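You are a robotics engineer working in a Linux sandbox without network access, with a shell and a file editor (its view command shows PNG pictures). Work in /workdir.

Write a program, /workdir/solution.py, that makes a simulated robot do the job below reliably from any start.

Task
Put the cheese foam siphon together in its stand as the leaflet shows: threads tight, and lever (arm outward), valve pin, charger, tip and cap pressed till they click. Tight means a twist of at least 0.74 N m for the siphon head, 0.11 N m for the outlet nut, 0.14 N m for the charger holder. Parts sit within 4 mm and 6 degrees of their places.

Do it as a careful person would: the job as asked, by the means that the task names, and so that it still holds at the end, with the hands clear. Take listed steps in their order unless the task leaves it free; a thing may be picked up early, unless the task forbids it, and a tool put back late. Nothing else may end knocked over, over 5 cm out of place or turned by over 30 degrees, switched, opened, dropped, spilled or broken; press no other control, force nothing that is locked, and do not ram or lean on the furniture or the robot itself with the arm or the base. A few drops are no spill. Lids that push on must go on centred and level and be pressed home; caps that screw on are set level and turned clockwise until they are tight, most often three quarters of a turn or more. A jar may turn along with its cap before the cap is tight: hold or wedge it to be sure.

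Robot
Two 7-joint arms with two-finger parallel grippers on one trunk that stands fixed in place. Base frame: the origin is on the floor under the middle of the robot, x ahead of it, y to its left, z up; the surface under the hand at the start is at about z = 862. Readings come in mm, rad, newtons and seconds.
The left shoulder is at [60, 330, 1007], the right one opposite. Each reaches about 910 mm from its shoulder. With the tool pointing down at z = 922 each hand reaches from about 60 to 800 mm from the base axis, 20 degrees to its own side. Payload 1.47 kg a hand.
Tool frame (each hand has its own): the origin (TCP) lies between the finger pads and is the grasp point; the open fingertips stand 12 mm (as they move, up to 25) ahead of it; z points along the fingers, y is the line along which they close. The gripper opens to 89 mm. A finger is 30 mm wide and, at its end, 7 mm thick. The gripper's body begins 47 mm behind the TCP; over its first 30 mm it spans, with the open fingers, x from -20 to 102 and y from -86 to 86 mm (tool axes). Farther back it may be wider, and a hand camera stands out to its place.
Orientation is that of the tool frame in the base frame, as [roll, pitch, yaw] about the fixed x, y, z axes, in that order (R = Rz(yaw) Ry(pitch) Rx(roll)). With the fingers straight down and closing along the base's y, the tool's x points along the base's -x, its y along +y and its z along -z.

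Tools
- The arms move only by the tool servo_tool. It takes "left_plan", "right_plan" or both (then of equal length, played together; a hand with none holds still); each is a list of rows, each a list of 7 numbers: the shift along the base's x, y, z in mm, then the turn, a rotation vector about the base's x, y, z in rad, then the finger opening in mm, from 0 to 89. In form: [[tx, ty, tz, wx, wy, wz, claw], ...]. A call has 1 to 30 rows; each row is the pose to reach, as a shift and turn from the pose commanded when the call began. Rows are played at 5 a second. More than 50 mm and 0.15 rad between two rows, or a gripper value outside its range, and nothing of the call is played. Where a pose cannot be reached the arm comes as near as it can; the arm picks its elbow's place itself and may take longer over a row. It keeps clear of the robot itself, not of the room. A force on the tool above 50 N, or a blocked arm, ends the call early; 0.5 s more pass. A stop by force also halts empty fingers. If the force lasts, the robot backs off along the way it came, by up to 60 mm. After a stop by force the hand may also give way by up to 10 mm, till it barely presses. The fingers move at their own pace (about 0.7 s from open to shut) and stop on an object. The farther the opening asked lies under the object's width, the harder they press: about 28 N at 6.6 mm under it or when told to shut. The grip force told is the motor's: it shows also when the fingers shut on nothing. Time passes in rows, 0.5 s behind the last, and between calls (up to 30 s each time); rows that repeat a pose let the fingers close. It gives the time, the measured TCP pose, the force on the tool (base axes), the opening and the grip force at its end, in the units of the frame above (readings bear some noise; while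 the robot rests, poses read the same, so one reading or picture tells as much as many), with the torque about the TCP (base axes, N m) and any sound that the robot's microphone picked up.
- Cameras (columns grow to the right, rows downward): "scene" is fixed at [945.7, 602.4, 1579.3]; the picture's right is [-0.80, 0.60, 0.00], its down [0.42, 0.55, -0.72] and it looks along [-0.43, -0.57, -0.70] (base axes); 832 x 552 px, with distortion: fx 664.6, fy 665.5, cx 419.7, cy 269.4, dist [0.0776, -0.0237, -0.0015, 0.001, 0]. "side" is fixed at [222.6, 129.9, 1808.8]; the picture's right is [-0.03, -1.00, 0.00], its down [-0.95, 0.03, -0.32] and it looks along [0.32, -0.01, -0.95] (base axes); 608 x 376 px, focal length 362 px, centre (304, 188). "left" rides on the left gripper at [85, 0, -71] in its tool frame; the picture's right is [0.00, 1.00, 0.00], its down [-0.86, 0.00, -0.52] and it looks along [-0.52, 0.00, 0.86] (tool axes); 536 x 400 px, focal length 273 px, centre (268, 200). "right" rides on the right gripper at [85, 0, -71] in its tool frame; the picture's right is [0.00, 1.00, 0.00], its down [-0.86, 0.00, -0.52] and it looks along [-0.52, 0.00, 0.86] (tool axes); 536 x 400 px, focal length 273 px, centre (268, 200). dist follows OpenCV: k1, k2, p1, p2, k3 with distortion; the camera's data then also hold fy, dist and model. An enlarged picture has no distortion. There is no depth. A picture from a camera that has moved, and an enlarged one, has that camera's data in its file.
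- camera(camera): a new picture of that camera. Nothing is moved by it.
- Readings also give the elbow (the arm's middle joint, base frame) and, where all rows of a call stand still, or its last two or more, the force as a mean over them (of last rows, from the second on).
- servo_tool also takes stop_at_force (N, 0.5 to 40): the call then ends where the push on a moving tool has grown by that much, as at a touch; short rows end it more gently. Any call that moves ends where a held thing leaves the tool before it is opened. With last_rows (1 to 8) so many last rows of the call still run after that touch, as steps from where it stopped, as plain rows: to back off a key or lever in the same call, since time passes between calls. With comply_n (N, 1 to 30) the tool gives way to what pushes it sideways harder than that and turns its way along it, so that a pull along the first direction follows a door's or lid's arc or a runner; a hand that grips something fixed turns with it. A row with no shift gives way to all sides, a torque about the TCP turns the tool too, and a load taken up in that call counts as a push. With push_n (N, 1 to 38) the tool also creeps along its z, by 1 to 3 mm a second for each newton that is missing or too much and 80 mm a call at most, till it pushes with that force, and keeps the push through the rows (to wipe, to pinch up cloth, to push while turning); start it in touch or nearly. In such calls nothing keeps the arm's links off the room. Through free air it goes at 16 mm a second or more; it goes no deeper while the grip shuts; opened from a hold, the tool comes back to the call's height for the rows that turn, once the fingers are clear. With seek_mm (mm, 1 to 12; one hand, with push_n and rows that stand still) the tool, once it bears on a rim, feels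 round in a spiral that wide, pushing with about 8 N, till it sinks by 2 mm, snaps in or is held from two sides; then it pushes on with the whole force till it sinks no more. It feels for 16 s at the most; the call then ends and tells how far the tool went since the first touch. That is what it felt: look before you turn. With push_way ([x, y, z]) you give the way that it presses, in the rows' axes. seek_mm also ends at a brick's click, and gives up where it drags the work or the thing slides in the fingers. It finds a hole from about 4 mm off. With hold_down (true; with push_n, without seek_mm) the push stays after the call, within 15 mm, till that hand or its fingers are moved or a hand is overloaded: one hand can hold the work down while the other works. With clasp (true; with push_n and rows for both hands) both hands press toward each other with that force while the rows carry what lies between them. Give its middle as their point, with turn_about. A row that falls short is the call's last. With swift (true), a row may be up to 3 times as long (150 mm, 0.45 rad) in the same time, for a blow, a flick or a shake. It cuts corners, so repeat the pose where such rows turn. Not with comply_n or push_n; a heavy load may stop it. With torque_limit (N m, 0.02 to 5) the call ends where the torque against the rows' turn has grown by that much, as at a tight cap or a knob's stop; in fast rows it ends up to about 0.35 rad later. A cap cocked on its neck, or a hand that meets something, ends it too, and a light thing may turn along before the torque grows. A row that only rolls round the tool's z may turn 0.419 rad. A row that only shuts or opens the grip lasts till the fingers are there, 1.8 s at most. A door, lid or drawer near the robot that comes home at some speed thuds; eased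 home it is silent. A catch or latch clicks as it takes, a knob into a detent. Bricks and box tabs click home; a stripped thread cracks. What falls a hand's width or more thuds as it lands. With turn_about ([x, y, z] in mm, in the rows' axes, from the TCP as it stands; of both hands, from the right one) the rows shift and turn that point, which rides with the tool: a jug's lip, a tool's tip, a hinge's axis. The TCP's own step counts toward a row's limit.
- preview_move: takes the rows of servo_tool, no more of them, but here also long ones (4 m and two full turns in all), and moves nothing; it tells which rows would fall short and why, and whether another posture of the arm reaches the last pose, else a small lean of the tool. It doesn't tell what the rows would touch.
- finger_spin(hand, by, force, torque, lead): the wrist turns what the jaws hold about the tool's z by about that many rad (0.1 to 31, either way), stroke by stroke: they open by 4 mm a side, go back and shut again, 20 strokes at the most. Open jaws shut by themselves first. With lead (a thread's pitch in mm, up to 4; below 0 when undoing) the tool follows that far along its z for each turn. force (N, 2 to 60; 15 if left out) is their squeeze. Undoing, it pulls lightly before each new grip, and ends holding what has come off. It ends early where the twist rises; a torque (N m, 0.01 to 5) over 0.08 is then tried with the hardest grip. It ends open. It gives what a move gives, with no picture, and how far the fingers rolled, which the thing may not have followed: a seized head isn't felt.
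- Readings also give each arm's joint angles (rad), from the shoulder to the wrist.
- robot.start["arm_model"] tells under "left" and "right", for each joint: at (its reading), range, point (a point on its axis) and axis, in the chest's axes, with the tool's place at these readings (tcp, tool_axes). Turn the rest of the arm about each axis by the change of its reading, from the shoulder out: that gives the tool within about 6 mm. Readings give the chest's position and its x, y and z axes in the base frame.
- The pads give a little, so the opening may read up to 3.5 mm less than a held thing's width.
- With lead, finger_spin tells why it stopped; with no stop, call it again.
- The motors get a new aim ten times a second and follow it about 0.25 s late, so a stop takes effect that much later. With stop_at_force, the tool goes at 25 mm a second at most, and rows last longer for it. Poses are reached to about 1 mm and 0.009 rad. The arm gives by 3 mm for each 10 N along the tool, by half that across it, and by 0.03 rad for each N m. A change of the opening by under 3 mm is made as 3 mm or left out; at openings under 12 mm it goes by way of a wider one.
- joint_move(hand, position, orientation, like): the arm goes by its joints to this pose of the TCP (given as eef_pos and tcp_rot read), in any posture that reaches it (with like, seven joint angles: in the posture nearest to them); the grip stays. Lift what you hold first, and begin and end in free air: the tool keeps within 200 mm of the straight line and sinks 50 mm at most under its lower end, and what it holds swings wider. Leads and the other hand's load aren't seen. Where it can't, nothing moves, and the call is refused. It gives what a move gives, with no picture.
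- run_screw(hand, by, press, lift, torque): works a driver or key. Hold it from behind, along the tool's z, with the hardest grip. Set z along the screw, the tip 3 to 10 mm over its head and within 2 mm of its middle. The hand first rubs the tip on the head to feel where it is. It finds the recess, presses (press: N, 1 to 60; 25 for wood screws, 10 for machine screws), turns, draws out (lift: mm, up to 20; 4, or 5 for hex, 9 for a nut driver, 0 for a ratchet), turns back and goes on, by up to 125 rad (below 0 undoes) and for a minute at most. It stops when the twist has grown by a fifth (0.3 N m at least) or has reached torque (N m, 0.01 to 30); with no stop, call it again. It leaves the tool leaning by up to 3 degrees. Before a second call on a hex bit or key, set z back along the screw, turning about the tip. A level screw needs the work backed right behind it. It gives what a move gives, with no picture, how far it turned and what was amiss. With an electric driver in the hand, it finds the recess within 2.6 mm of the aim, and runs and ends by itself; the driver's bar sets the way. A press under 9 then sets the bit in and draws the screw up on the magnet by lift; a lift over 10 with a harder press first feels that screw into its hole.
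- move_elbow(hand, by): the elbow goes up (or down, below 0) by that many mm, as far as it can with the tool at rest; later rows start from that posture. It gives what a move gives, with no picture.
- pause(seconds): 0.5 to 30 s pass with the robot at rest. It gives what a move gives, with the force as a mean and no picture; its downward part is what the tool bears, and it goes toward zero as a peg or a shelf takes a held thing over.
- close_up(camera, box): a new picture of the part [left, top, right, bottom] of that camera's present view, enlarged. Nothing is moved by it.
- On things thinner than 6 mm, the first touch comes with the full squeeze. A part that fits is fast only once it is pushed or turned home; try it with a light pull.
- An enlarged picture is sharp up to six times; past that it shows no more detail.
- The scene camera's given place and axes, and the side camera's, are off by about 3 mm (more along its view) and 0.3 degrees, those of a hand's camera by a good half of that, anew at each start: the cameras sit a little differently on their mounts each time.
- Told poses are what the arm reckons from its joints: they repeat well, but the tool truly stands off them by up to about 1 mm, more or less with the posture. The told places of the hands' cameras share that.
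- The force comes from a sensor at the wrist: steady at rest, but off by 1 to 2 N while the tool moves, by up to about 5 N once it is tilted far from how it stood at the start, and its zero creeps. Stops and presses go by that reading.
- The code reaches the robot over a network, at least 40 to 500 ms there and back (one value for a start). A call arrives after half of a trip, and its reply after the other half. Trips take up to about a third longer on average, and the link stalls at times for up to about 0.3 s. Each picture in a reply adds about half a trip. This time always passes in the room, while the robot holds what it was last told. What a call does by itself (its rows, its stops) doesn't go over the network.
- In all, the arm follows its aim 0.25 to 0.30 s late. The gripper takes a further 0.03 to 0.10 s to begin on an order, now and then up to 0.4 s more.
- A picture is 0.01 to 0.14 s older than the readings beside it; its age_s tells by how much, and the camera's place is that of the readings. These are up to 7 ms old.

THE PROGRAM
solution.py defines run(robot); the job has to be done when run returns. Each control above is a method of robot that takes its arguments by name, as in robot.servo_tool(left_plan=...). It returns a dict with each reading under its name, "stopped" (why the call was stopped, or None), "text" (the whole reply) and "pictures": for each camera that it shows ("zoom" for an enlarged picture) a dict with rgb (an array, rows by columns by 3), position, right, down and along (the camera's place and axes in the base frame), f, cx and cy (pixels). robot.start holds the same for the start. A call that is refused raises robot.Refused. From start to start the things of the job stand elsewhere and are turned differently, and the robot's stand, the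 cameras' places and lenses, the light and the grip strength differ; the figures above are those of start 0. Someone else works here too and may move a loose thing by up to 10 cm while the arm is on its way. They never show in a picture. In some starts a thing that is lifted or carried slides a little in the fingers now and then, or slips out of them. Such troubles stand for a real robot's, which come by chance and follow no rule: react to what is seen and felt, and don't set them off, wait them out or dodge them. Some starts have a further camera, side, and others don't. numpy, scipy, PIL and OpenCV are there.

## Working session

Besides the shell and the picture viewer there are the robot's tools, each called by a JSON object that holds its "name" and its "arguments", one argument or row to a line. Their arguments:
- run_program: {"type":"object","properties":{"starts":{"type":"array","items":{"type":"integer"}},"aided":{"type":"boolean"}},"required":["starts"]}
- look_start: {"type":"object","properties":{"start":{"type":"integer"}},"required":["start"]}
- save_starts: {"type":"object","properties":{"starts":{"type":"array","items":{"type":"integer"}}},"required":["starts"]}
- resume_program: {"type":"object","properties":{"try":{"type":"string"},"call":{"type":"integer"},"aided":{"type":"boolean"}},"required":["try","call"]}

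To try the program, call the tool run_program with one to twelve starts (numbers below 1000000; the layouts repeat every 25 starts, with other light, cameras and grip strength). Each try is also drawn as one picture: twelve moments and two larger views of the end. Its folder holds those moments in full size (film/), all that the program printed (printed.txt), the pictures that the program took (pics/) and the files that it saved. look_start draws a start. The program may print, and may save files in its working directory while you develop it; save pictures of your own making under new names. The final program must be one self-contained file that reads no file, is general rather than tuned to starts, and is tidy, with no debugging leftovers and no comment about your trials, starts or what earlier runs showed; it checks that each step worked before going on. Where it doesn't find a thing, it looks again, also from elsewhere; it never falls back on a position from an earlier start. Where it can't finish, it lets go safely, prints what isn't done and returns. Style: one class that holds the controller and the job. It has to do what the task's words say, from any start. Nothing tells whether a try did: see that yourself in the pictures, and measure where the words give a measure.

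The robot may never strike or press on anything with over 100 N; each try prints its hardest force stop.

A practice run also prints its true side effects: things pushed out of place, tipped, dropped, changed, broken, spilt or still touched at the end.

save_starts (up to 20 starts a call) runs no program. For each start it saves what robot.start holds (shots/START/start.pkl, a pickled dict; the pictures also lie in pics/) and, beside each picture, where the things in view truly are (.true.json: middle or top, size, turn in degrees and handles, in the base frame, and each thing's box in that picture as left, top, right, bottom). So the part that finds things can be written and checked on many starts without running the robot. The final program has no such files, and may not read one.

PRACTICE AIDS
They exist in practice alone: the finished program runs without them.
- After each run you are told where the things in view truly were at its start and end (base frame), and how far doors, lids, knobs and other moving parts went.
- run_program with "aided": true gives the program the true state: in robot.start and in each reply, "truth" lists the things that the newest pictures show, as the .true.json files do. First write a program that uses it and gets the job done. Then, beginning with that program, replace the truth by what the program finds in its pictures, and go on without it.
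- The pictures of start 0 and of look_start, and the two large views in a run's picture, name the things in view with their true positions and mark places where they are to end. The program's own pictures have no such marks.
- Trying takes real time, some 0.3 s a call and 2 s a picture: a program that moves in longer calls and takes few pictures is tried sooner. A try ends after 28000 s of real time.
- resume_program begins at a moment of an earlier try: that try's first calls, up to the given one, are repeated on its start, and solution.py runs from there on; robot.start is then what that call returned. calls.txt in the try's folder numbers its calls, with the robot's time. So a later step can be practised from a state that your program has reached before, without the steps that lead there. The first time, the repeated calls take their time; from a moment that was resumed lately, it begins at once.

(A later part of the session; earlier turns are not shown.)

View /workdir/runs/057_start263/film.png

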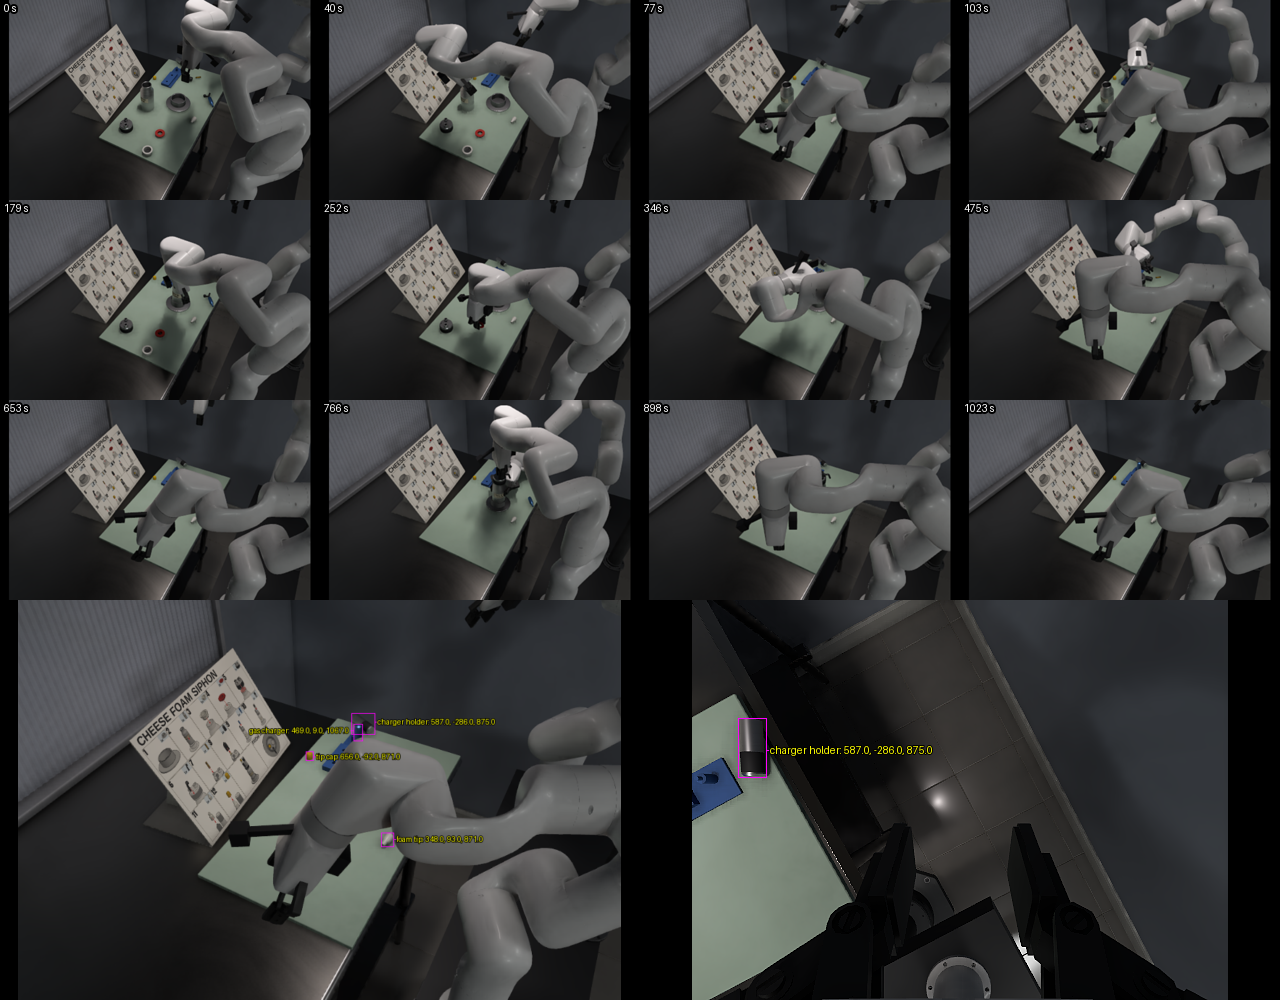

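```bash
cd /workdir; ls; wc -l src/*.py solution.py; cat src/5_find.py
```

```text
__pycache__
dev
pics
runs
shots
solution.py
src
start0
tmp
   303 src/0_head.py
    66 src/1_init.py
   327 src/2_plan.py
   124 src/3_see.py
   172 src/4_fit.py
   327 src/5_find.py
   296 src/6_take.py
   251 src/7_set.py
   175 src/8_fasten.py
   119 src/9_run.py
  2160 solution.py
  4320 total
    # ------------------------------------------------------------------ finding things

    def tint(self, view, colour):
        """Per pixel: how much it looks like this colour (0 to 1)."""
        if colour not in view:
            ratio = cv2.GaussianBlur(view["rgb"].astype(np.float32), (0, 0), 0.9) / self.mat_colour[view["camera"]]
            usual, spread = np.float32(COLOURS[colour])
            off = (np.log(ratio + 0.08) @ SHADES.T - usual) / spread
            view[colour] = 1 / (1 + dot(off, off) ** 3)
        return view[colour]

    def ridges(self, view, slack):
        """For eight directions: how clear an edge of that direction is within slack pixels."""
        if ("ridges", slack) not in view:
            slopes = self.slopes(view)
            steep = slopes[..., 0]
            crest = np.clip(3 * steep / cv2.dilate(steep, np.ones((3, 3))) - 2, 0, 1) * steep ** 2 / (steep ** 2 + 2)
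            reach = cv2.getStructuringElement(cv2.MORPH_ELLIPSE, (2 * slack + 1,) * 2)
            view["ridges", slack] = np.stack([cv2.blur(cv2.dilate(
                crest * np.clip(2.5 * slopes[..., 1:] @ np.float32(way[:2]) - 1.2, 0, 1), reach), (3, 3))
                .astype(np.float16) for way in heading(circle(8))])
        return view["ridges", slack]

    def sketch(self, name, pose, eye):
        """A few points of a thing as seen from about there: on its edges (with tangents), faces and around it."""
        middle, reach = self.extent(name)
        way = carry(inverse(pose), eye) - middle
        key = name, tuple(np.round(5 * unit(way))), round(2 * np.log(size(way)))
        if key not in self.cache:
            points, tangents, normals, weights = self.outline(name, pose, eye)
            frames, lengths, _, colours = self.skin(name)
            facing = dot(frames[:, 2], unit(middle + way - frames[:, 0]))
            faces = np.flatnonzero((colours != "") & (facing > np.where(colours == "mirror", 0.8, 0.35)))
            faces = faces[evenly(lengths[faces] * facing[faces], 90)]
            faces = faces[~self.hidden(frames[faces, 0] + 0.3 * frames[faces, 2], middle + way, {name: np.eye(4)})]
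            edges, faces = evenly(weights, 60), faces[::1 + len(faces) // 40]
            rays = unit(points[edges] - middle - way)
            aside = unit(np.cross(rays, tangents[edges]))
            around = points[edges] + aside * np.sign(dot(aside, normals[edges]))[:, None] * (2.5 + reach / 20)
            around = around[~self.hidden(around + 2 * reach * rays, middle + way, {name: np.eye(4)})]
            self.cache[key] = points[edges], tangents[edges], frames[faces, 0], colours[faces], around
        return self.cache[key]

    def likeness(self, view, name, pose, offsets):
        """How well the view's colours suit the thing at the pose, shifted by each of the offsets (0 to 1)."""
        _, _, faces, colours, _ = self.sketch(name, pose, place(view["pose"]))
        pixels = self.project(view, carry(pose, faces) + offsets[:, None])
        return sum((self.sample(self.tint(view, colour), pixels[:, colours == colour]).sum(1)
                    for colour in set(colours)), np.zeros(len(offsets))) / max(len(faces), 1)

    def rests(self, name, odd=False):
        """The ways in which a thing usually lies on a level top, or all the other ways."""
        if name == "leaflet":
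            return turn(Z, bearing(axis(self.mat, 0)) + np.arange(-0.36, 0.37, 0.04)) @ turn(Y, LEAFLET_LEAN)
        if name == "lever":
            roll, pitch = grid(circle(12), (-1, -0.5, 0, 0.5, 1)) if odd else ([np.pi / 2, -np.pi / 2], 0.09)
            tilts = turn(Y, pitch) @ turn(X, roll)
        elif odd:
            tilts = turn(Y, np.array([0, 0.12, 0.38, 0.5, 0.62, 1]) * np.pi)
        else:
            tilts = turn(Y, [0 if name in STANDING else np.pi / 2])
        found = []
        for tilt in tilts:
            level = shift(-carry(tilt, self.extent(name)[0])) @ tilt
            level[2, 3] -= self.bottom(name, level)
            round_about = abs(tilt[2, 2]) > 0.999 and name not in ("head", "lever", "block")
            found += list(turn(Z, circle(1 if round_about else 48 if name == "block" else 24)) @ level)
        return found

    def guesses(self, view, name, near=None, odd=False, off_mat=False):
        """Rough poses of a thing that suit the view, best first; near is a point and a distance."""
        middle, reach = self.extent(name)
        eye, step = place(view["pose"]), np.clip(reach / 8, 2, 5)
        spots = self.mat_spots(step, 130)
        x, y, _ = carry(inverse(self.mat), spots).T
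        if near:
            wanted = size((spots - near[0])[:, :2]) < near[1]
        elif name == "leaflet":
            wanted = x > MAT_HALF[0] - 20
        else:
            wanted = ((self.mat_margin(spots) < -8) == off_mat) & (x > -MAT_HALF[0] - 8)
        rests = self.rests(name, odd)
        scale = view["focal"] / (eye[2] - MAT_Z)
        own = np.max([self.tint(view, colour) for colour in set(self.skin(name)[3]) - {""}], 0)
        middles = spots + carry(rests[len(rests) // 2], middle)
        pixels = np.round(self.project(view, middles)).astype(int)
        wanted &= ((pixels >= 0) & (pixels < own.shape[::-1])).all(1)
        wanted[wanted] = cv2.blur(own, (int(1.2 * min(reach, 70) * scale) | 1,) * 2).T[tuple(pixels[wanted].T)] > 0.1
        wanted[wanted] = ~self.hidden(middles[wanted] + 4 * Z, eye, {n: p for n, p in self.poses.items() if n != name})
        spots, cells = spots[wanted], (x // 90 * 100 + y // 90)[wanted]
        ridges = self.ridges(view, int(np.clip(round(0.6 * step * scale), 1, 8)))
        found = []
        for cell, rest in itertools.product(set(cells), rests):
            centre = spots[cells == cell].mean(0)
            pose, offsets = shift(centre) @ rest, spots[cells == cell] - centre
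            colour = self.likeness(view, name, pose, offsets)
            offsets, colour = offsets[colour > 0.3], colour[colour > 0.3]
            if not len(offsets):
                continue
            points, tangents, _, _, around = self.sketch(name, pose, eye)
            alike = self.sample(own, self.project(view, carry(pose, around) + offsets[:, None])).mean(1)
            along = self.project(view, carry(pose, points + tangents)) - self.project(view, carry(pose, points))
            ways = np.round((bearing(along) + np.pi / 2) * 8 / np.pi).astype(int) % 8
            pixels = np.round(self.project(view, carry(pose, points) + offsets[:, None])).astype(int)
            inside = np.clip(pixels, 0, np.array(ridges.shape[:0:-1]) - 1)
            edges = np.where((pixels == inside).all(-1), ridges[ways, inside[..., 1], inside[..., 0]], 0.2)
            scores = edges.mean(1) * colour * (1 - (0.4 if odd else 0.8) * alike)
            found += [(scores[i], offsets[i], pose) for i in np.argsort(-scores)[:4]]
        found.sort(key=lambda guess: -guess[0])
        return [(score, shift(offset) @ pose) for score, offset, pose in found[:400] if score > 0.08]

    def bunches(self, name, guesses):
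        """The guesses sorted by place: for each place its best score and a few clearly different poses."""
        bunches = []
        for score, pose in guesses:
            apart = [size(self.middle(name, pose) - self.middle(name, poses[0])) for _, poses in bunches]
            if min(apart, default=np.inf) > 0.5 * self.extent(name)[1] + 4:
                bunches.append((score, [pose]))
                continue
            poses = bunches[np.argmin(apart)][1]
            if all(size(twist(pose, other)) > 0.4 or size(place(pose) - place(other)) > 9 for other in poses[:12]):
                poses.append(pose)
        return bunches

    def judge(self, view, name, pose):
        """Fit a loose thing to the view from a rough pose; the sighting's worth counts edges and colours."""
        ray = unit(self.middle(name, pose) - place(view["pose"]))
        tilt = 0.015 if abs(pose[2, 2]) > 0.999 or name == "leaflet" else 0.12
        spread = np.diag([2.5, 2.5, 2.5, tilt, tilt, min(4 / self.extent(name)[1], 0.14)])
        spread[:3, :3] += 3 * np.outer(ray, ray)
        sighting = self.sight(view, {name: pose}, spread)
        colour = 1 if name == "bottle" else self.likeness(view, name, sighting["pose"], np.zeros((1, 3)))[0]
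        edges = sighting["score"] / (0.55 if name in FAINT else 0.72) * min(sighting["shown"] / 0.6, 1)
        return dict(sighting, edges=edges, worth=edges * min(colour / 0.7, 1), view=view)

    def settled(self, name, pose, eye):
        """The pose, laid level and onto the table, the mat or the block where it is nearly so."""
        up = pose[2, :3]
        rests = [(-0.135, np.sign(up[1]), -0.045)] if name == "lever" else [up * Z, up * (X + Y)]
        for rest in unit(np.array(rests)):
            if rest @ up > 0.988:
                pose = displaced(pose, self.extent(name)[0], np.r_[0, 0, 0, np.cross(pose[:3, :3] @ rest, Z)])
        ray, points = self.middle(name, pose) - eye, carry(pose, self.skin(name)[0][:, 0])
        ground = np.maximum(self.floor(self.middle(name, pose)), self.block_top(points, 4) * (name in PARTS[1:]))
        gap = (points[:, 2] - ground).min()
        way = Z + 8 * unit(ray)[2] * unit(ray)
        return shift(-gap * way / way[2]) @ pose if gap < 1 + size(ray) / 70 and name != "leaflet" else pose

    def clashes(self, name, pose):
        """Whether a thing at this pose would lie partly inside another one."""
        own = self.balls_at(name, pose)[::3]
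        others = [self.balls_at(*thing) for thing in self.poses.items() if thing[0] not in (name, "leaflet")]
        return any(np.mean((size(own[:, None, :3] - balls[:, :3]) < balls[:, 3]).any(1)) > 0.2 for balls in others)

    def note(self, sighting, needed):
        """Keep the pose of a sighted thing if the sighting is worth that much; returns it if so."""
        if sighting["worth"] < needed:
            return None
        name = sighting["name"]
        pose = self.settled(name, self.right_way(sighting), place(sighting["view"]["pose"]))
        if self.clashes(name, pose):
            return None
        self.poses[name] = pose
        return sighting

    def close_look(self, camera, name, pose):
        return self.shoot(camera, self.middle(name, pose), self.extent(name)[1] + 12)

    def best_fit(self, view, name, poses):
        best = max((self.judge(view, name, pose) for pose in poses), key=WORTH)
        return max(best, self.judge(view, name, best["pose"]), key=WORTH)

    def right_way(self, sighting):
        """The sighted pose, or the one with the other end up if that accounts for more of the picture's edges."""
        name, pose = sighting["name"], sighting["pose"]
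        if name not in REVERSIBLE or abs(pose[2, 2]) < 0.9:
            return pose
        middle, up = self.extent(name)[0], axis(self.poses.get(name, np.eye(4)))
        turned = self.best_fit(sighting["view"], name,
                               pose @ shift(middle) @ turn(X, np.pi) @ shift(0, 0, (-6, 0, 6)) @ shift(-middle))
        return max(sighting, turned,
                   key=lambda fit: fit["length"] * (fit["score"] - 0.15) * (1 + 0.04 * up @ axis(fit["pose"])))["pose"]

    def find(self, name, views, tried=(), **where):
        """Search the views for a thing, but not at spots tried twice; returns the best sighting of it, enlarged."""
        leads = [(score, view["camera"], poses) for view in views
                 for score, poses in self.bunches(name, self.guesses(view, name, **where))
                 if sum(size(self.middle(name, poses[0]) - spot) < 20 for spot in tried) < 2]
        best = {"name": name, "worth": 0.0}
        for _, camera, poses in sorted(leads, key=lambda lead: -lead[0])[:6]:
            if best["worth"] < SURE:
                view = self.close_look(camera, name, poses[0])
                best = max(best, self.best_fit(view, name, poses[:12 if where.get("odd") else 5]), key=WORTH)
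        return best

    def look_again(self, hand, name, pose):
        """Fit a thing anew from where the hand is, there or (if it was known) near by; returns the sighting or None."""
        view = self.close_look(hand, name, pose)
        best = self.best_fit(view, name, [pose])
        best["worth"] = max(best["worth"], best["edges"] - 0.15)
        if best["worth"] < SURE and name in PARTS[1:]:
            guesses = self.guesses(view, name, (self.middle(name, pose), 14), odd=True)
            for _, poses in self.bunches(name, guesses)[:2]:
                best = max(best, self.best_fit(view, name, poses[:12]), key=WORTH)
        if best["worth"] >= LIKELY or name not in self.poses:
            return self.note(best, LIKELY)
        across = np.cross(self.middle(name, best["pose"]) - self.middle(name), axis(view["pose"]))
        stayed = size(across) < 4 and size(twist(pose, best["pose"])) < 0.2
        return (stayed and self.note(best, POSSIBLE)
                or self.note(self.find(name, [self.scan(hand)], near=(place(pose), 160)), LIKELY))

    def examine(self, name, pose):
        """Look from near at what may be the thing; tells whether it is."""
        point = self.middle(name, pose)
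        hand = min(self.free_hands(), key=lambda hand: size(self.shoulder[hand] - point))
        self.park(OTHER[hand])
        return self.overlook(hand, point, 200 + 1.5 * self.extent(name)[1]) and self.look_again(hand, name, pose)

    def free_hands(self):
        return [hand for hand in HANDS if not self.held[hand]]

    def survey(self, along, across, height):
        """Views of the mat by the free hands from these places."""
        views = []
        for hand in self.free_hands()[:2 if across else 1]:
            point = carry(self.mat, np.array([along, across * np.sign(self.shoulder[hand][1]), 0]))
            if not views and size((place(self.tool(OTHER[hand])) - point)[:2]) < 250:
                self.park(OTHER[hand])
            if self.overlook(hand, point, height):
                views.append(self.scan(hand))
        return views

    def track_down(self, name, views, usual, tried, thorough):
        """Look from near at what may be the thing, lying as usual or not, and keep what is most like it."""
        doubts = [usual]
        for odd, off_mat in ((False, True), (True, False), (True, True))[:2 + thorough]:
            if name in PARTS[1:] and max(map(WORTH, doubts)) < 1:
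                doubts.append(self.find(name, views, tried, odd=odd, off_mat=off_mat))

        def merit(sighting):
            return sighting["worth"] - 0.2 * (self.mat_margin(self.middle(name, sighting["pose"])) < -8)

        seen = []
        for doubt in sorted((doubt for doubt in doubts if doubt["worth"] > LIKELY / 2), key=merit, reverse=True):
            if max(map(merit, seen), default=0) < SURE:
                tried.append(self.middle(name, doubt["pose"]))
                seen += filter(None, [self.examine(name, doubt["pose"])])
                self.poses.pop(name, None)
        if seen:
            self.note(max(seen, key=merit), LIKELY)

    def hunt(self, names, ruled_out=()):
        """Look over the mat from one place after another till these things are found; tells whether they are."""
        for name in names:
            self.poses.pop(name, None)
        tried = {name: 2 * list(ruled_out) for name in names}
        for overlook in OVERLOOKS:
            views, usual = self.survey(*overlook), {}
            for name in names:
                if name not in self.poses:
                    usual[name] = self.find(name, views, tried[name])
                    self.note(usual[name], SURE if len(names) > 1 else np.inf)
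            for name in names:
                if name not in self.poses:
                    self.track_down(name, views, usual[name], tried[name], overlook != OVERLOOKS[0])
            if all(name in self.poses for name in names):
                return True
        return False

    def look_elsewhere(self, name):
        """See whether something else has been mistaken for a part that can't be taken; tells whether it has."""
        pose = self.poses[name]
        found = self.hunt([name], [self.middle(name)])
        self.poses.setdefault(name, pose)
        return found

    def locate(self, name):
        """Tells whether a thing's place is known, after looking for it if need be."""
        if name in self.lost and name not in self.poses:
            self.examine(name, self.lost[name])
        self.lost.pop(name, None)
        if name not in self.poses and not self.hunt([name]):
            return False
        if self.at_block(name):
            for thing in ("block", name):
                self.examine(thing, self.poses[thing])
        return True

    def at_block(self, name):
        """Whether a part lies on the drying block or so near that a finger hardly fits between."""
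        return name != "stand" and self.block_top(self.balls_at(name, self.poses[name])[:, :3], -20).any()

    def find_leaflet(self):
        """Find the leaflet behind the mat, so as to keep clear of it."""
        point = carry(self.mat, np.array([MAT_HALF[0] + 110, 0, 110]))
        aside, elevation, roll = grid((-0.3, -0.15, 0, 0.15, 0.3), (0.6, 0.75, 0.9), (0, np.pi))
        for hand in HANDS:
            tools = self.aim(hand, point, bearing(-axis(self.mat, 0)) + aside, elevation, 450, roll, 0.15 + 0 * roll)
            self.park(OTHER[hand])
            if (self.reach(hand, tools, 3 * abs(aside), room=20) is not None
                    and self.note(self.find("leaflet", [self.scan(hand)]), LIKELY)):
                return

    def calibrate(self, hand):
        """See the stand with the hand turned in several ways, to learn how the camera sits on its mount."""
        azimuth, elevation, roll = grid(circle(12), (0.9, 1.15, 1.4), circle(12))
        rows, values = [np.c_[np.eye(3) / 4, np.zeros((3, 3))], 2 * np.eye(6)[5:]], [np.zeros(3), [2 * MAT_Z]]
        tools = []
        for _ in range(4):
            choices = self.aim(hand, self.middle("stand"), azimuth, elevation, 215, roll, 0.12 + 0 * roll)
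            alike = sum((np.exp(np.sum(choices[:, :3, :3] * tool[:3, :3], (1, 2)) - 1) for tool in tools), 0 * roll)
            before = place(self.poses["stand"])
            sighting = (self.reach(hand, choices, alike, room=20) is not None
                        and self.look_again(hand, "stand", self.poses["stand"]))
            if not sighting:
                break
            if tools and size(place(self.poses["stand"]) - before) > 15:
                self.calibrate(hand)
                return
            tools.append(self.tool(hand))
            rows.append(np.c_[-tools[-1][:3, :3], np.eye(3)])
            values.append(place(sighting["pose"]))
        if tools:
            solution = np.linalg.lstsq(np.vstack(rows), np.concatenate(values), rcond=None)[0]
            self.mount_error[hand] = self.mount_error[hand] + solution[:3]
            self.poses["stand"] = shift(solution[3:])
```

```bash
cd /workdir; cat src/6_take.py src/9_run.py; ls runs | tail -20; ls runs/057_start263/pics | sed -n '28,36p'; cat runs/057_start263/printed.txt
```

```text
    # ------------------------------------------------------------------ taking and setting down

    def grips(self, name, pose):
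        """The ways to take a thing at this pose: tool poses, widths, costs, and kinds (below 0: can't set it in)."""
        found = []
        pitch, side, share, spin = grid(np.arange(-11, 13), np.arange(-2, 3), (1, 0.6), circle(36))
        lean = pitch * np.pi / 12
        for handle, (height, width, deepest, aside, bare) in enumerate(HANDLES[name]):
            foot, slant = LEVER_AXES[handle] if name == "lever" else (0 * Z, 0)
            shaft = pose @ shift(foot) @ turn(Y, slant) @ shift(height * Z)
            upright = shaft[2, 2]
            if bare is None:
                shaft = shaft @ turn(Z, bearing(shaft[2])) @ turn(X, np.pi / 2)
            level = 0 if abs(shaft[2, 2]) > 0.95 else bearing(shaft[2])
            offset = np.choose(side + 2, (-12.5, -aside, 0, aside, 12.5))
            frames = shaft @ turn(Z, level + spin) @ turn(Y, lean) @ turn(X, np.pi) @ shift(offset, 0, 0)
            corners = carry(frames, np.array([(x, y * (width / 2 + 9), 0) for x in (-15.5, 15.5) for y in (-1, 1)]))
            ground = np.maximum(self.floor(corners), self.block_top(corners, -1))
            room = (corners[..., 2] - ground - 0.7).min(-1) / np.maximum(-frames[:, 2, 2], 0.01)
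            depth = np.minimum(room, deepest) * share
            tools = frames @ shift(0, 0, depth - tip_ahead(width))
            lowest = height - depth * np.cos(lean) - offset * np.sin(lean) - 16 * abs(np.sin(lean))
            cost = 2 * (1 - depth / deepest) + 0.15 * abs(side) ** 3 + np.maximum(2.5 - depth, 0)
            usable = (depth > 1.2) & (frames[:, 2, 2] < 0.01)
            setting = ((bare is not None and lowest >= bare) & (abs(side) < 2) & (depth > 0.35 * deepest)
                       & (abs(pitch) < 8))
            if bare is None:
                usable &= (abs(upright) < 0.5) & (abs(np.cos(spin)) > 0.85) & (abs(pitch) < 8)
                cost += 2 + 3 * abs(np.sin(spin))
            elif name == "bottle":
                usable &= lowest > 124 if handle else abs(pitch) > 3
                cost += handle * (1 + 9 * (upright < 0.5))
            elif name == "lever":
                setting &= (side * pitch > 0) & (abs(pitch) > 4) & (abs(np.sin(2 * (level + spin))) < 0.6)
                cost += 0.5 * np.minimum(abs(abs(pitch) - 6), 3) + (side * pitch <= 0)
            elif name in STANDING:
                cost += 1.5 * abs(lean) * max(upright, 0)
            if name in REVERSIBLE:
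                usable &= (abs(pitch) > 9) == handle
            if name == "lever" and usable.any():
                usable[usable] = self.hand_clearance(tools[usable], width + 3, self.balls_at(name, pose)) > 0
            for failed in self.misses:
                cost += 3 * (size(place(tools - failed)) < 8) * (np.sum((tools * failed)[:, :3, :3], (1, 2)) > 2.8)
            found.append((tools, width + 0 * cost, np.where(usable, cost, np.inf),
                          np.where(setting, 1, -1) * (120 * handle + 5 * (pitch + 11) + side + 3)))
        return [np.concatenate(column) for column in zip(*found)]

    def seat(self, name):
        parent, spot, angle, _ = SEATS[name]
        return self.poses[parent] @ shift(spot) @ turn(Z, angle)

    def ways_in(self, name, within):
        """Routes that bring a part, held so, down onto its seat and leave it, and the options to rate them with."""
        seat = self.seat(name)
        pivot = shift(place(self.poses["head"] if name == "lever" else seat))
        spins = pivot @ turn(Z, circle(24)) @ inverse(pivot) @ self.seated(name, seat)
        lowest = shift(OFF_THE_ARM * (name == "lever")) @ inverse(within)
        routes = spins[:, None] @ [shift(0, 0, SEATS[name][3] + 40) @ inverse(within), lowest, lowest @ shift(-45 * Z)]
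        beneath = [other for other in self.built if size(place(self.poses[other] - seat)[:2]) < 5]
        return routes, {"opening": WIDTHS[name] + 8, "room": 0.5, "ignore": (name, SEATS[name][0], *beneath),
                        "grasp": (name, WIDTHS[name], 0)}

    def gaps(self, spots, name, pose):
        """How far each spot (rows) is from each ball (columns) of a thing, seen from above, and the balls' heights."""
        balls = self.balls_at(name, pose)
        return size(spots[:, None, :2] - balls[:, :2]) - balls[:, 3], balls[:, 2] - MAT_Z

    def spans(self, spots):
        """How far the spots are from the nearer and from the farther shoulder."""
        return np.sort([size((spots - self.shoulder[hand])[:, :2]) for hand in HANDS], 0)

    def free_spots(self, name):
        """A few roomy spots for a thing within easy reach, and their costs."""
        reach = min(self.extent(name)[1], 45)
        spots = self.mat_spots(15, -55)
        things = [thing for thing in {**self.poses, "siphon": shift(self.site)}.items() if thing[0] != name]
        things += [("stand", shift(point)) for point in self.lane[1::2]]
        gaps, heights = (np.hstack(column) for column in zip(*(self.gaps(spots, *thing) for thing in things)))
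        near, far = self.spans(spots)
        costs = (4 * np.exp((reach - gaps) / (15 + 0.4 * np.minimum(heights, 140))).max(1)
                 + 20 * (gaps.min(1) < reach + 8)
                 + (np.maximum(far - 600, 0) + abs(np.clip(near, 330, 520) - near)) / 80)
        chosen = []
        for i in np.argsort(costs):
            if len(chosen) < 5 and all(size(spots[i] - spots[chosen]) > 55):
                chosen.append(i)
        return spots[chosen], costs[chosen]

    def ways_down(self, name, within):
        """Routes that lay a thing, held so, on a free spot of the mat, and the options to rate them with."""
        spots, costs = self.free_spots(name)
        sides = within if name == "lever" else within @ turn(Z, bearing(within[1]) + np.array([0.5, -0.5]) * np.pi)
        rests = self.rests(name, True)[-1:] if upside_down(name, within) else self.rests(name)[::24]
        level = np.array(rests) @ inverse(sides)
        lying, tilts = list(level), [0, 0]
        for tool in level[level[:, 2, 2] > -0.5]:       # too flat for the hand: the thing is left to topple
            tilts.append(np.arccos(max(-tool[2, 2], -1)) - 0.9)
            tool = displaced(tool, carry(within, self.extent(name)[0]),
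                             np.r_[0, 0, 0, tilts[-1] * unit(np.cross(Z, axis(tool) + 0.001 * axis(tool, 0)))])
            lying.append(shift(-self.bottom(name, tool @ within) * Z) @ tool)
        spot, spin, way = grid(range(len(spots)), circle(12), range(len(lying)))
        tools = shift(spots[spot]) @ turn(Z, spin) @ np.array(lying)[way]
        return shift(0, 0, (50, 0)) @ tools[:, None], {
            "costs": costs[spot] + 6 * np.array(tilts)[way] + 3 * (way > 1), "opening": WIDTHS[name] + 11, "room": 2,
            "ignore": (name,)}

    def plan_pick(self, name, onward):
        """The best way to take a loose thing, counting the onward routes: (cost, hand, grip, gap to the fingers)."""
        pose = self.poses[name]
        tools, widths, costs, kinds = self.grips(name, pose)
        allowed = np.isfinite(costs) & ((kinds > 0) | (onward == self.ways_down))
        best, later = (np.inf, None, None, None), {}
        for (gap, room, extra), width, hand in itertools.product(((16, 1.5, 0), (7, 0.5, 1.5), (6, -2.5, 9)),
                                                                 np.unique(widths), HANDS):
            chosen = np.flatnonzero(allowed & (widths == width) & (costs + extra < best[0]))
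            if not len(chosen):
                continue
            routes, opening = tools[chosen, None] @ shift(0, 0, (-55, 0, -20, 0)), min(width + gap, 89)
            routes[:, 1] = lifted(routes[:, 1])
            for cost, i, _ in self.foresee(hand, routes, {name} - {"lever"}, costs=costs[chosen] + extra,
                                           opening=opening, room=room, grasp=(name, width)):
                if cost > best[0]:
                    break
                key = hand, kinds[chosen[i]]
                if key not in later:
                    ways, options = onward(name, inverse(tools[chosen[i]]) @ pose)
                    later[key] = self.effort(hand, ways, **options)
                if cost + later[key] < best[0]:
                    best = cost + later[key], hand, chosen[i], gap
        return best

    def close_in(self, hand, goal, claw, width):
        """Ease the open hand to the goal and close the fingers so far; tells whether they grip a thing that wide."""
        for back, pace in ((25, 5), (3, 5), (0, 1.5)):
            if self.slide(hand, goal @ shift(0, 0, -back), pace=pace, stop_at_force=6)["stopped"]:
                break
        if size(place(self.tool(hand) - goal)) < 3:
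            self.nudge(hand, claw=claw)
        return abs(self.opening(hand) + 1 - width) <= 3 and self.state[hand + "_grasp_force"] >= 1

    def take_up(self, hand, name):
        """Note that the hand has gripped a part."""
        self.held[hand] = name, inverse(self.tool(hand)) @ self.poses.pop(name)
        self.gripped[hand] = self.opening(hand)

    def pick(self, name, hand, index, gap):
        """Take a loose part by the planned grip; tells whether the hand has it."""
        tools, widths, _, _ = self.grips(name, self.poses[name])
        goal, width = tools[index], widths[index]
        self.park(OTHER[hand])
        if (not self.set_jaws(hand, min(width + gap, 89))
                or self.reach(hand, (goal @ shift(0, 0, (-55, 0)))[None], ignore=(name,), room=-6) is None):
            self.misses.append(goal)
            return False
        shaded = any(size(self.middle(name) - spot) < 5 for spot in self.unclear)
        if not self.look_again(hand, name, self.poses[name]) and not shaded:
            self.unclear.append(self.middle(name))
            self.lost[name] = self.poses.pop(name)
            return False
        tools, _, costs, _ = self.grips(name, self.poses[name])
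        if size(place(tools[index] - goal)) > 12 or size(twist(goal, tools[index])) > 0.35 or costs[index] > 99:
            return False
        goal = tools[index]
        claw = SQUASHED.get(name, 0)
        if claw and upside_down(name, inverse(goal) @ self.poses[name]):
            claw = FINGER_WIDTH + 2         # leaves room for the other hand's fingers
        if not self.close_in(hand, goal, claw, claw or width):
            self.misses.append(goal)
            self.nudge(hand, claw=width + gap)
            self.nudge(hand, -55 * axis(goal))
            self.lost[name] = self.poses.pop(name)
            return False
        self.take_up(hand, name)
        self.nudge(hand, 14 * Z if name == "stand" else place(lifted(goal) - goal), pace=10)
        return self.holds(hand)

    def holds(self, hand):
        """Whether the hand still has its part as it took it; one that has slipped is set free and forgotten."""
        if self.held[hand] and (self.opening(hand) < self.gripped[hand] - 4 or self.state[hand + "_grasp_force"] < 1):
            (name, within), self.held[hand] = self.held[hand], None
            print(f"The {name} has slipped from the fingers.")
            pose = self.tool(hand) @ within
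            self.lost[name] = shift((MAT_Z - self.bottom(name, pose)) * Z) @ pose
            self.nudge(hand, claw=self.gripped[hand] + 8)
            self.nudge(hand, -45 * axis(self.tool(hand)), pace=15)
        return bool(self.held[hand])

    def let_go(self, hand, back=45, slip=(0, 0, 0)):
        """Stop pushing, open the fingers a little, slip them off that way if one is given, and draw the hand back."""
        if size(place(self.tool(hand)) - self.aimed[hand]) > 2:
            self.nudge(hand, place(self.tool(hand)) - self.aimed[hand], pace=4)
        tool, width = self.tool(hand), self.opening(hand)
        if self.held[hand]:
            name, within = self.held[hand]
            self.poses[name], self.held[hand], width = tool @ within, None, max(width, WIDTHS[name])
        if np.any(slip):
            self.nudge(hand, claw=width + 6)
            self.nudge(hand, slip, pace=4, stop_at_force=4)
        self.nudge(hand, claw=width + 11)
        self.nudge(hand, -back * axis(tool), pace=15)

    def put_down(self, hand):
        """Lay what the hand holds on a free spot, turned so that it is easy to take again; tells whether it did."""
        name, within = self.held[hand]
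        routes, options = self.ways_down(name, within)
        self.park(OTHER[hand])
        if name == PARTS[len(self.built)]:
            costs = np.full(len(routes), np.inf)
            for _, index, _ in list({plan[1]: plan for plan in self.rank(hand, routes, **options)}.values())[:16]:
                self.poses[name] = routes[index, -1] @ within
                costs[index] = min(self.plan_pick(name, self.ways_in)[0], 50)
                del self.poses[name]
                if costs[index] < EASY_PICK / 2:
                    break
            options["costs"] = costs
        index = self.reach(hand, routes, **options)
        if index is None:
            return False
        self.slide(hand, shift(8 * Z) @ routes[index, -1], pace=5, stop_at_force=4)
        self.slide(hand, shift(-3 * Z) @ routes[index, -1], pace=1.5, stop_at_force=3)
        self.let_go(hand)
        self.poses[name] = routes[index, -1] @ within
        toppling = min(size(rest[2, :3] - self.poses[name][2, :3]) for rest in self.rests(name)) > 0.1
        if toppling and name in (*STANDING, "lever"):
            self.hunt([name])
        return True

    def turn_over(self, giver):
        """Pass a part that is held upside down to the other hand, high over the mat; returns the hand that has it."""
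        (name, within), taker = self.held[giver], OTHER[giver]
        height, width, deepest, _, _ = HANDLES[name][0]
        crosswise = within @ shift(height * Z) @ turn(Z, bearing(within[1]))
        grips = crosswise @ turn(Z, circle(2)) @ turn(X, np.pi) @ shift(0, 0, 0.6 * deepest - tip_ahead(width))
        routes = grips[:, None] @ shift(0, 0, (-55, 0))
        spots, across = self.mat_spots(60, -115), np.sign(self.shoulder[taker][1]) * np.pi / 2
        spot, rise, spin, roll = grid(range(len(spots)), (130, 230), (-0.5, 0, 0.5), circle(4))
        tools = shift(spots[spot] + np.outer(rise, Z)) @ turn(Z, across + spin) @ turn(Y, np.pi / 2) @ turn(Z, roll)
        tools, efforts = tools @ inverse(crosswise), np.full(len(tools), np.inf)
        takings = np.concatenate(tools[:, None, None] @ routes)
        for effort, index, _ in self.foresee(taker, takings, opening=width + 20, keep=len(takings))[::-1]:
            efforts[index // 2] = effort
        if not self.set_jaws(taker, width + 20) or self.reach(giver, tools, efforts + rise / 200) is None:
            return giver
        index = self.reach(taker, self.tool(giver) @ routes, room=-50)
        if index is None:
            return giver
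        if not self.close_in(taker, self.tool(giver) @ grips[index], self.claw[giver], self.gripped[giver] + 1):
            self.nudge(taker, claw=width + 20)
            self.nudge(taker, -55 * axis(self.tool(taker)))
            return giver
        self.let_go(giver)
        self.nudge(taker, claw=SQUASHED.get(name, 0))
        self.take_up(taker, name)
        return taker

    def relay(self, name):
        """Move a loose thing to a free spot, and set it right side up; tells whether it did."""
        for _ in range(6):
            if any(self.held.values()) or not self.locate(name):
                return False
            _, hand, index, gap = self.plan_pick(name, self.ways_down)
            if hand is None:
                return False
            if self.pick(name, hand, index, gap) and upside_down(*self.held[hand]):
                hand = self.turn_over(hand)
            if self.holds(hand) and self.put_down(hand):
                return True
        return False

    def make_room(self, name):
        """Move the nearest loose part away from a thing; tells whether it did."""
        gaps = {other: self.gaps(self.middle(name)[None], other, self.poses[other])[0].min()
                for other in PARTS[1:] if other in self.poses and other not in (name, *self.built)}
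        return any(self.relay(other) for other in sorted(gaps, key=gaps.get)
                   if gaps[other] < self.extent(name)[1] + (70 if other == "bottle" else 25))

    def fetch(self, name):
        """Get a part into a hand, by a grip that can set it in; returns the hand, or None."""
        moves = 0
        for _ in range(12):
            if any(self.held.values()) or not self.locate(name):
                return None
            cost, hand, index, gap = self.plan_pick(name, self.ways_in)
            if moves < 4 and cost > EASY_PICK * (1 + moves):
                if not self.relay(name) and hand is None and self.locate(name):
                    self.make_room(name)
                moves += 1
                continue
            if hand is None:
                return None
            if name == "lever":
                self.face(hand, inverse(self.grips(name, self.poses[name])[0][index]) @ self.poses[name])
            if self.pick(name, hand, index, gap):
                return hand
        return None

    # ------------------------------------------------------------------ the job

    def choose_site(self):
        """Choose the stand's place: where it is, unless a hand can't work on the siphon from above there."""
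        here = place(self.poses["stand"])
        spots = np.r_[[here], self.mat_spots(10, -50)]
        lanes = np.linspace(here, spots, 7)[1:]
        near, far = self.spans(spots)
        costs = (np.maximum(near - EASY_REACH, 0) / 8 + np.maximum(370 - near, 0) / 30 + np.maximum(far - 600, 0) / 50
                 + size(spots - here) / 250 + np.maximum(130 - self.mat_margin(spots), 0) / 40)
        for name, pose in self.poses.items():
            gaps = np.array([self.gaps(points, name, pose)[0].min(1) - STAND_RADIUS for points in lanes])
            if name != "stand":
                costs += np.clip(1 - gaps[-1] / 50, 0, 1) + (gaps.min(0) < 8) * (0.5 if name in PARTS else 99)
        best = 0 if near[0] < EASY_REACH + 25 and far[0] < 720 else np.argmin(costs)
        self.site, self.lane = (spots[best], lanes[:, best]) if size(spots[best] - here) > 15 else (here, [])

    def in_the_way(self, name, margin):
        """Whether a part lies this near to the stand's lane, or would be hard to take from beside the siphon."""
        if len(self.lane) and self.gaps(self.lane, name, self.poses[name])[0].min() < STAND_RADIUS + margin:
            return True
        if name == "bottle":
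            return False
        self.poses["siphon"] = shift(self.site)
        cost = self.plan_pick(name, self.ways_down)[0]
        del self.poses["siphon"]
        return cost > EASY_PICK and cost > self.plan_pick(name, self.ways_down)[0] + 2

    def move_stand(self):
        """Carry the heavy stand along its lane, just clear of the mat; tells whether there was room to try."""
        tools, _, costs, _ = self.grips("stand", self.poses["stand"])
        way = self.site - place(self.poses["stand"])
        routes = shift(np.outer((0, 0, 0.33, 0.67, 1, 1), way)) @ tools[:, None] @ shift(0, 0, (-55, 0, 0, 0, 0, -45))
        plans = [(*plan, hand) for hand in HANDS
                 for plan in self.foresee(hand, routes, ("stand",), costs=costs, opening=89, room=3)[:1]]
        if not plans:
            return False
        _, index, _, hand = min(plans)
        if self.pick("stand", hand, index, 16):
            self.nudge(hand, (self.site - place(self.scene()["stand"])) * (X + Y), pace=5, stop_at_force=10)
            self.nudge(hand, -20 * Z, pace=1.5, stop_at_force=12)
            self.let_go(hand)
            if not self.examine("stand", shift(*place(self.poses["stand"])[:2], MAT_Z)):
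                del self.poses["stand"]
        return True

    def prepare(self):
        """Find everything, and give the stand a clear place within reach; tells whether the work can begin."""
        if not self.find_mat([self.develop(camera, self.lenses[camera]) for camera in ("scene", *HANDS)]):
            return False
        self.find_leaflet()
        self.hunt(SEARCH_ORDER)
        for hand in HANDS:
            if self.locate("stand"):
                self.park(OTHER[hand])
                self.calibrate(hand)
        margin = 8
        for attempt in range(8):
            if not self.locate("stand"):
                return False
            self.choose_site()
            for name in PARTS[1:]:
                if ((len(self.lane) or not attempt) and name in self.poses and self.locate(name)
                        and self.in_the_way(name, margin)):
                    self.relay(name)
            if not len(self.lane):
                break
            margin += 0 if self.move_stand() else 20
        self.built, self.done, self.lane = ["stand"], ["stand"], []
        return self.locate("stand")

    def fasten(self, name):
        """Make a part fast in the way that it needs; tells whether it is."""
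        if name in TIGHT:
            return self.screw(name)
        return name not in CLICKING or (name != "lever" or self.point_lever()) and self.press(name)

    def install(self, name):
        """Fetch a part, set it in, make it fast and check it; tells whether all that worked."""
        for _ in range(6):
            if name not in self.built:
                hand = self.fetch(name)
                if hand is None and name in self.poses and self.look_elsewhere(name):
                    continue
                if hand is None and (name in self.scene() or not self.fell_in(name)):
                    return False
                if hand and not self.set_in(hand):
                    continue
            fast = self.fasten(name)
            if name in self.built and self.sits(name) and fast:
                return True
        return False

    def withdraw(self):
        """Lay down or let go of what the hands still hold, and take them clear."""
        for hand in HANDS:
            if self.holds(hand):
                self.put_down(hand)
            elif self.opening(hand) > 3 and self.state[hand + "_grasp_force"] > 5:
                self.let_go(hand)
        for hand in HANDS:
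            self.park(hand)

    def work(self):
        if self.prepare():
            self.done.extend(itertools.takewhile(self.install, PARTS[1:]))

    def run(self):
        for step in (self.work, self.withdraw):
            try:
                step()
            except (self.robot.Refused, LookupError, ValueError) as trouble:
                print("Broken off:", repr(trouble))
        missing = [name for name in PARTS[1:] if name not in self.done]
        print("Not fitted: " + ", ".join(missing) if missing else "The siphon is put together.")


def run(robot):
    SiphonAssembler(robot).run()
052_start248
053_start248
054_start248
055_start247
056_start255
056_start256
056_start257
056_start258
056_start259
056_start260
056_start261
056_start262
057_start263
057_start264
057_start265
057_start266
057_start267
057_start268
057_start269
057_start270
018_zoom.png
019_zoom.json
019_zoom.png
020_zoom.json
020_zoom.png
022_zoom.json
022_zoom.png
023_zoom.json
023_zoom.png
The head is tight at 0.94 N m.
The lever is pressed home, with a click.
The pin is pressed home, with a click.
The nut is tight at 0.19 N m.
The charger is pressed home, with a click.
Not fitted: holder, tip, cap
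```

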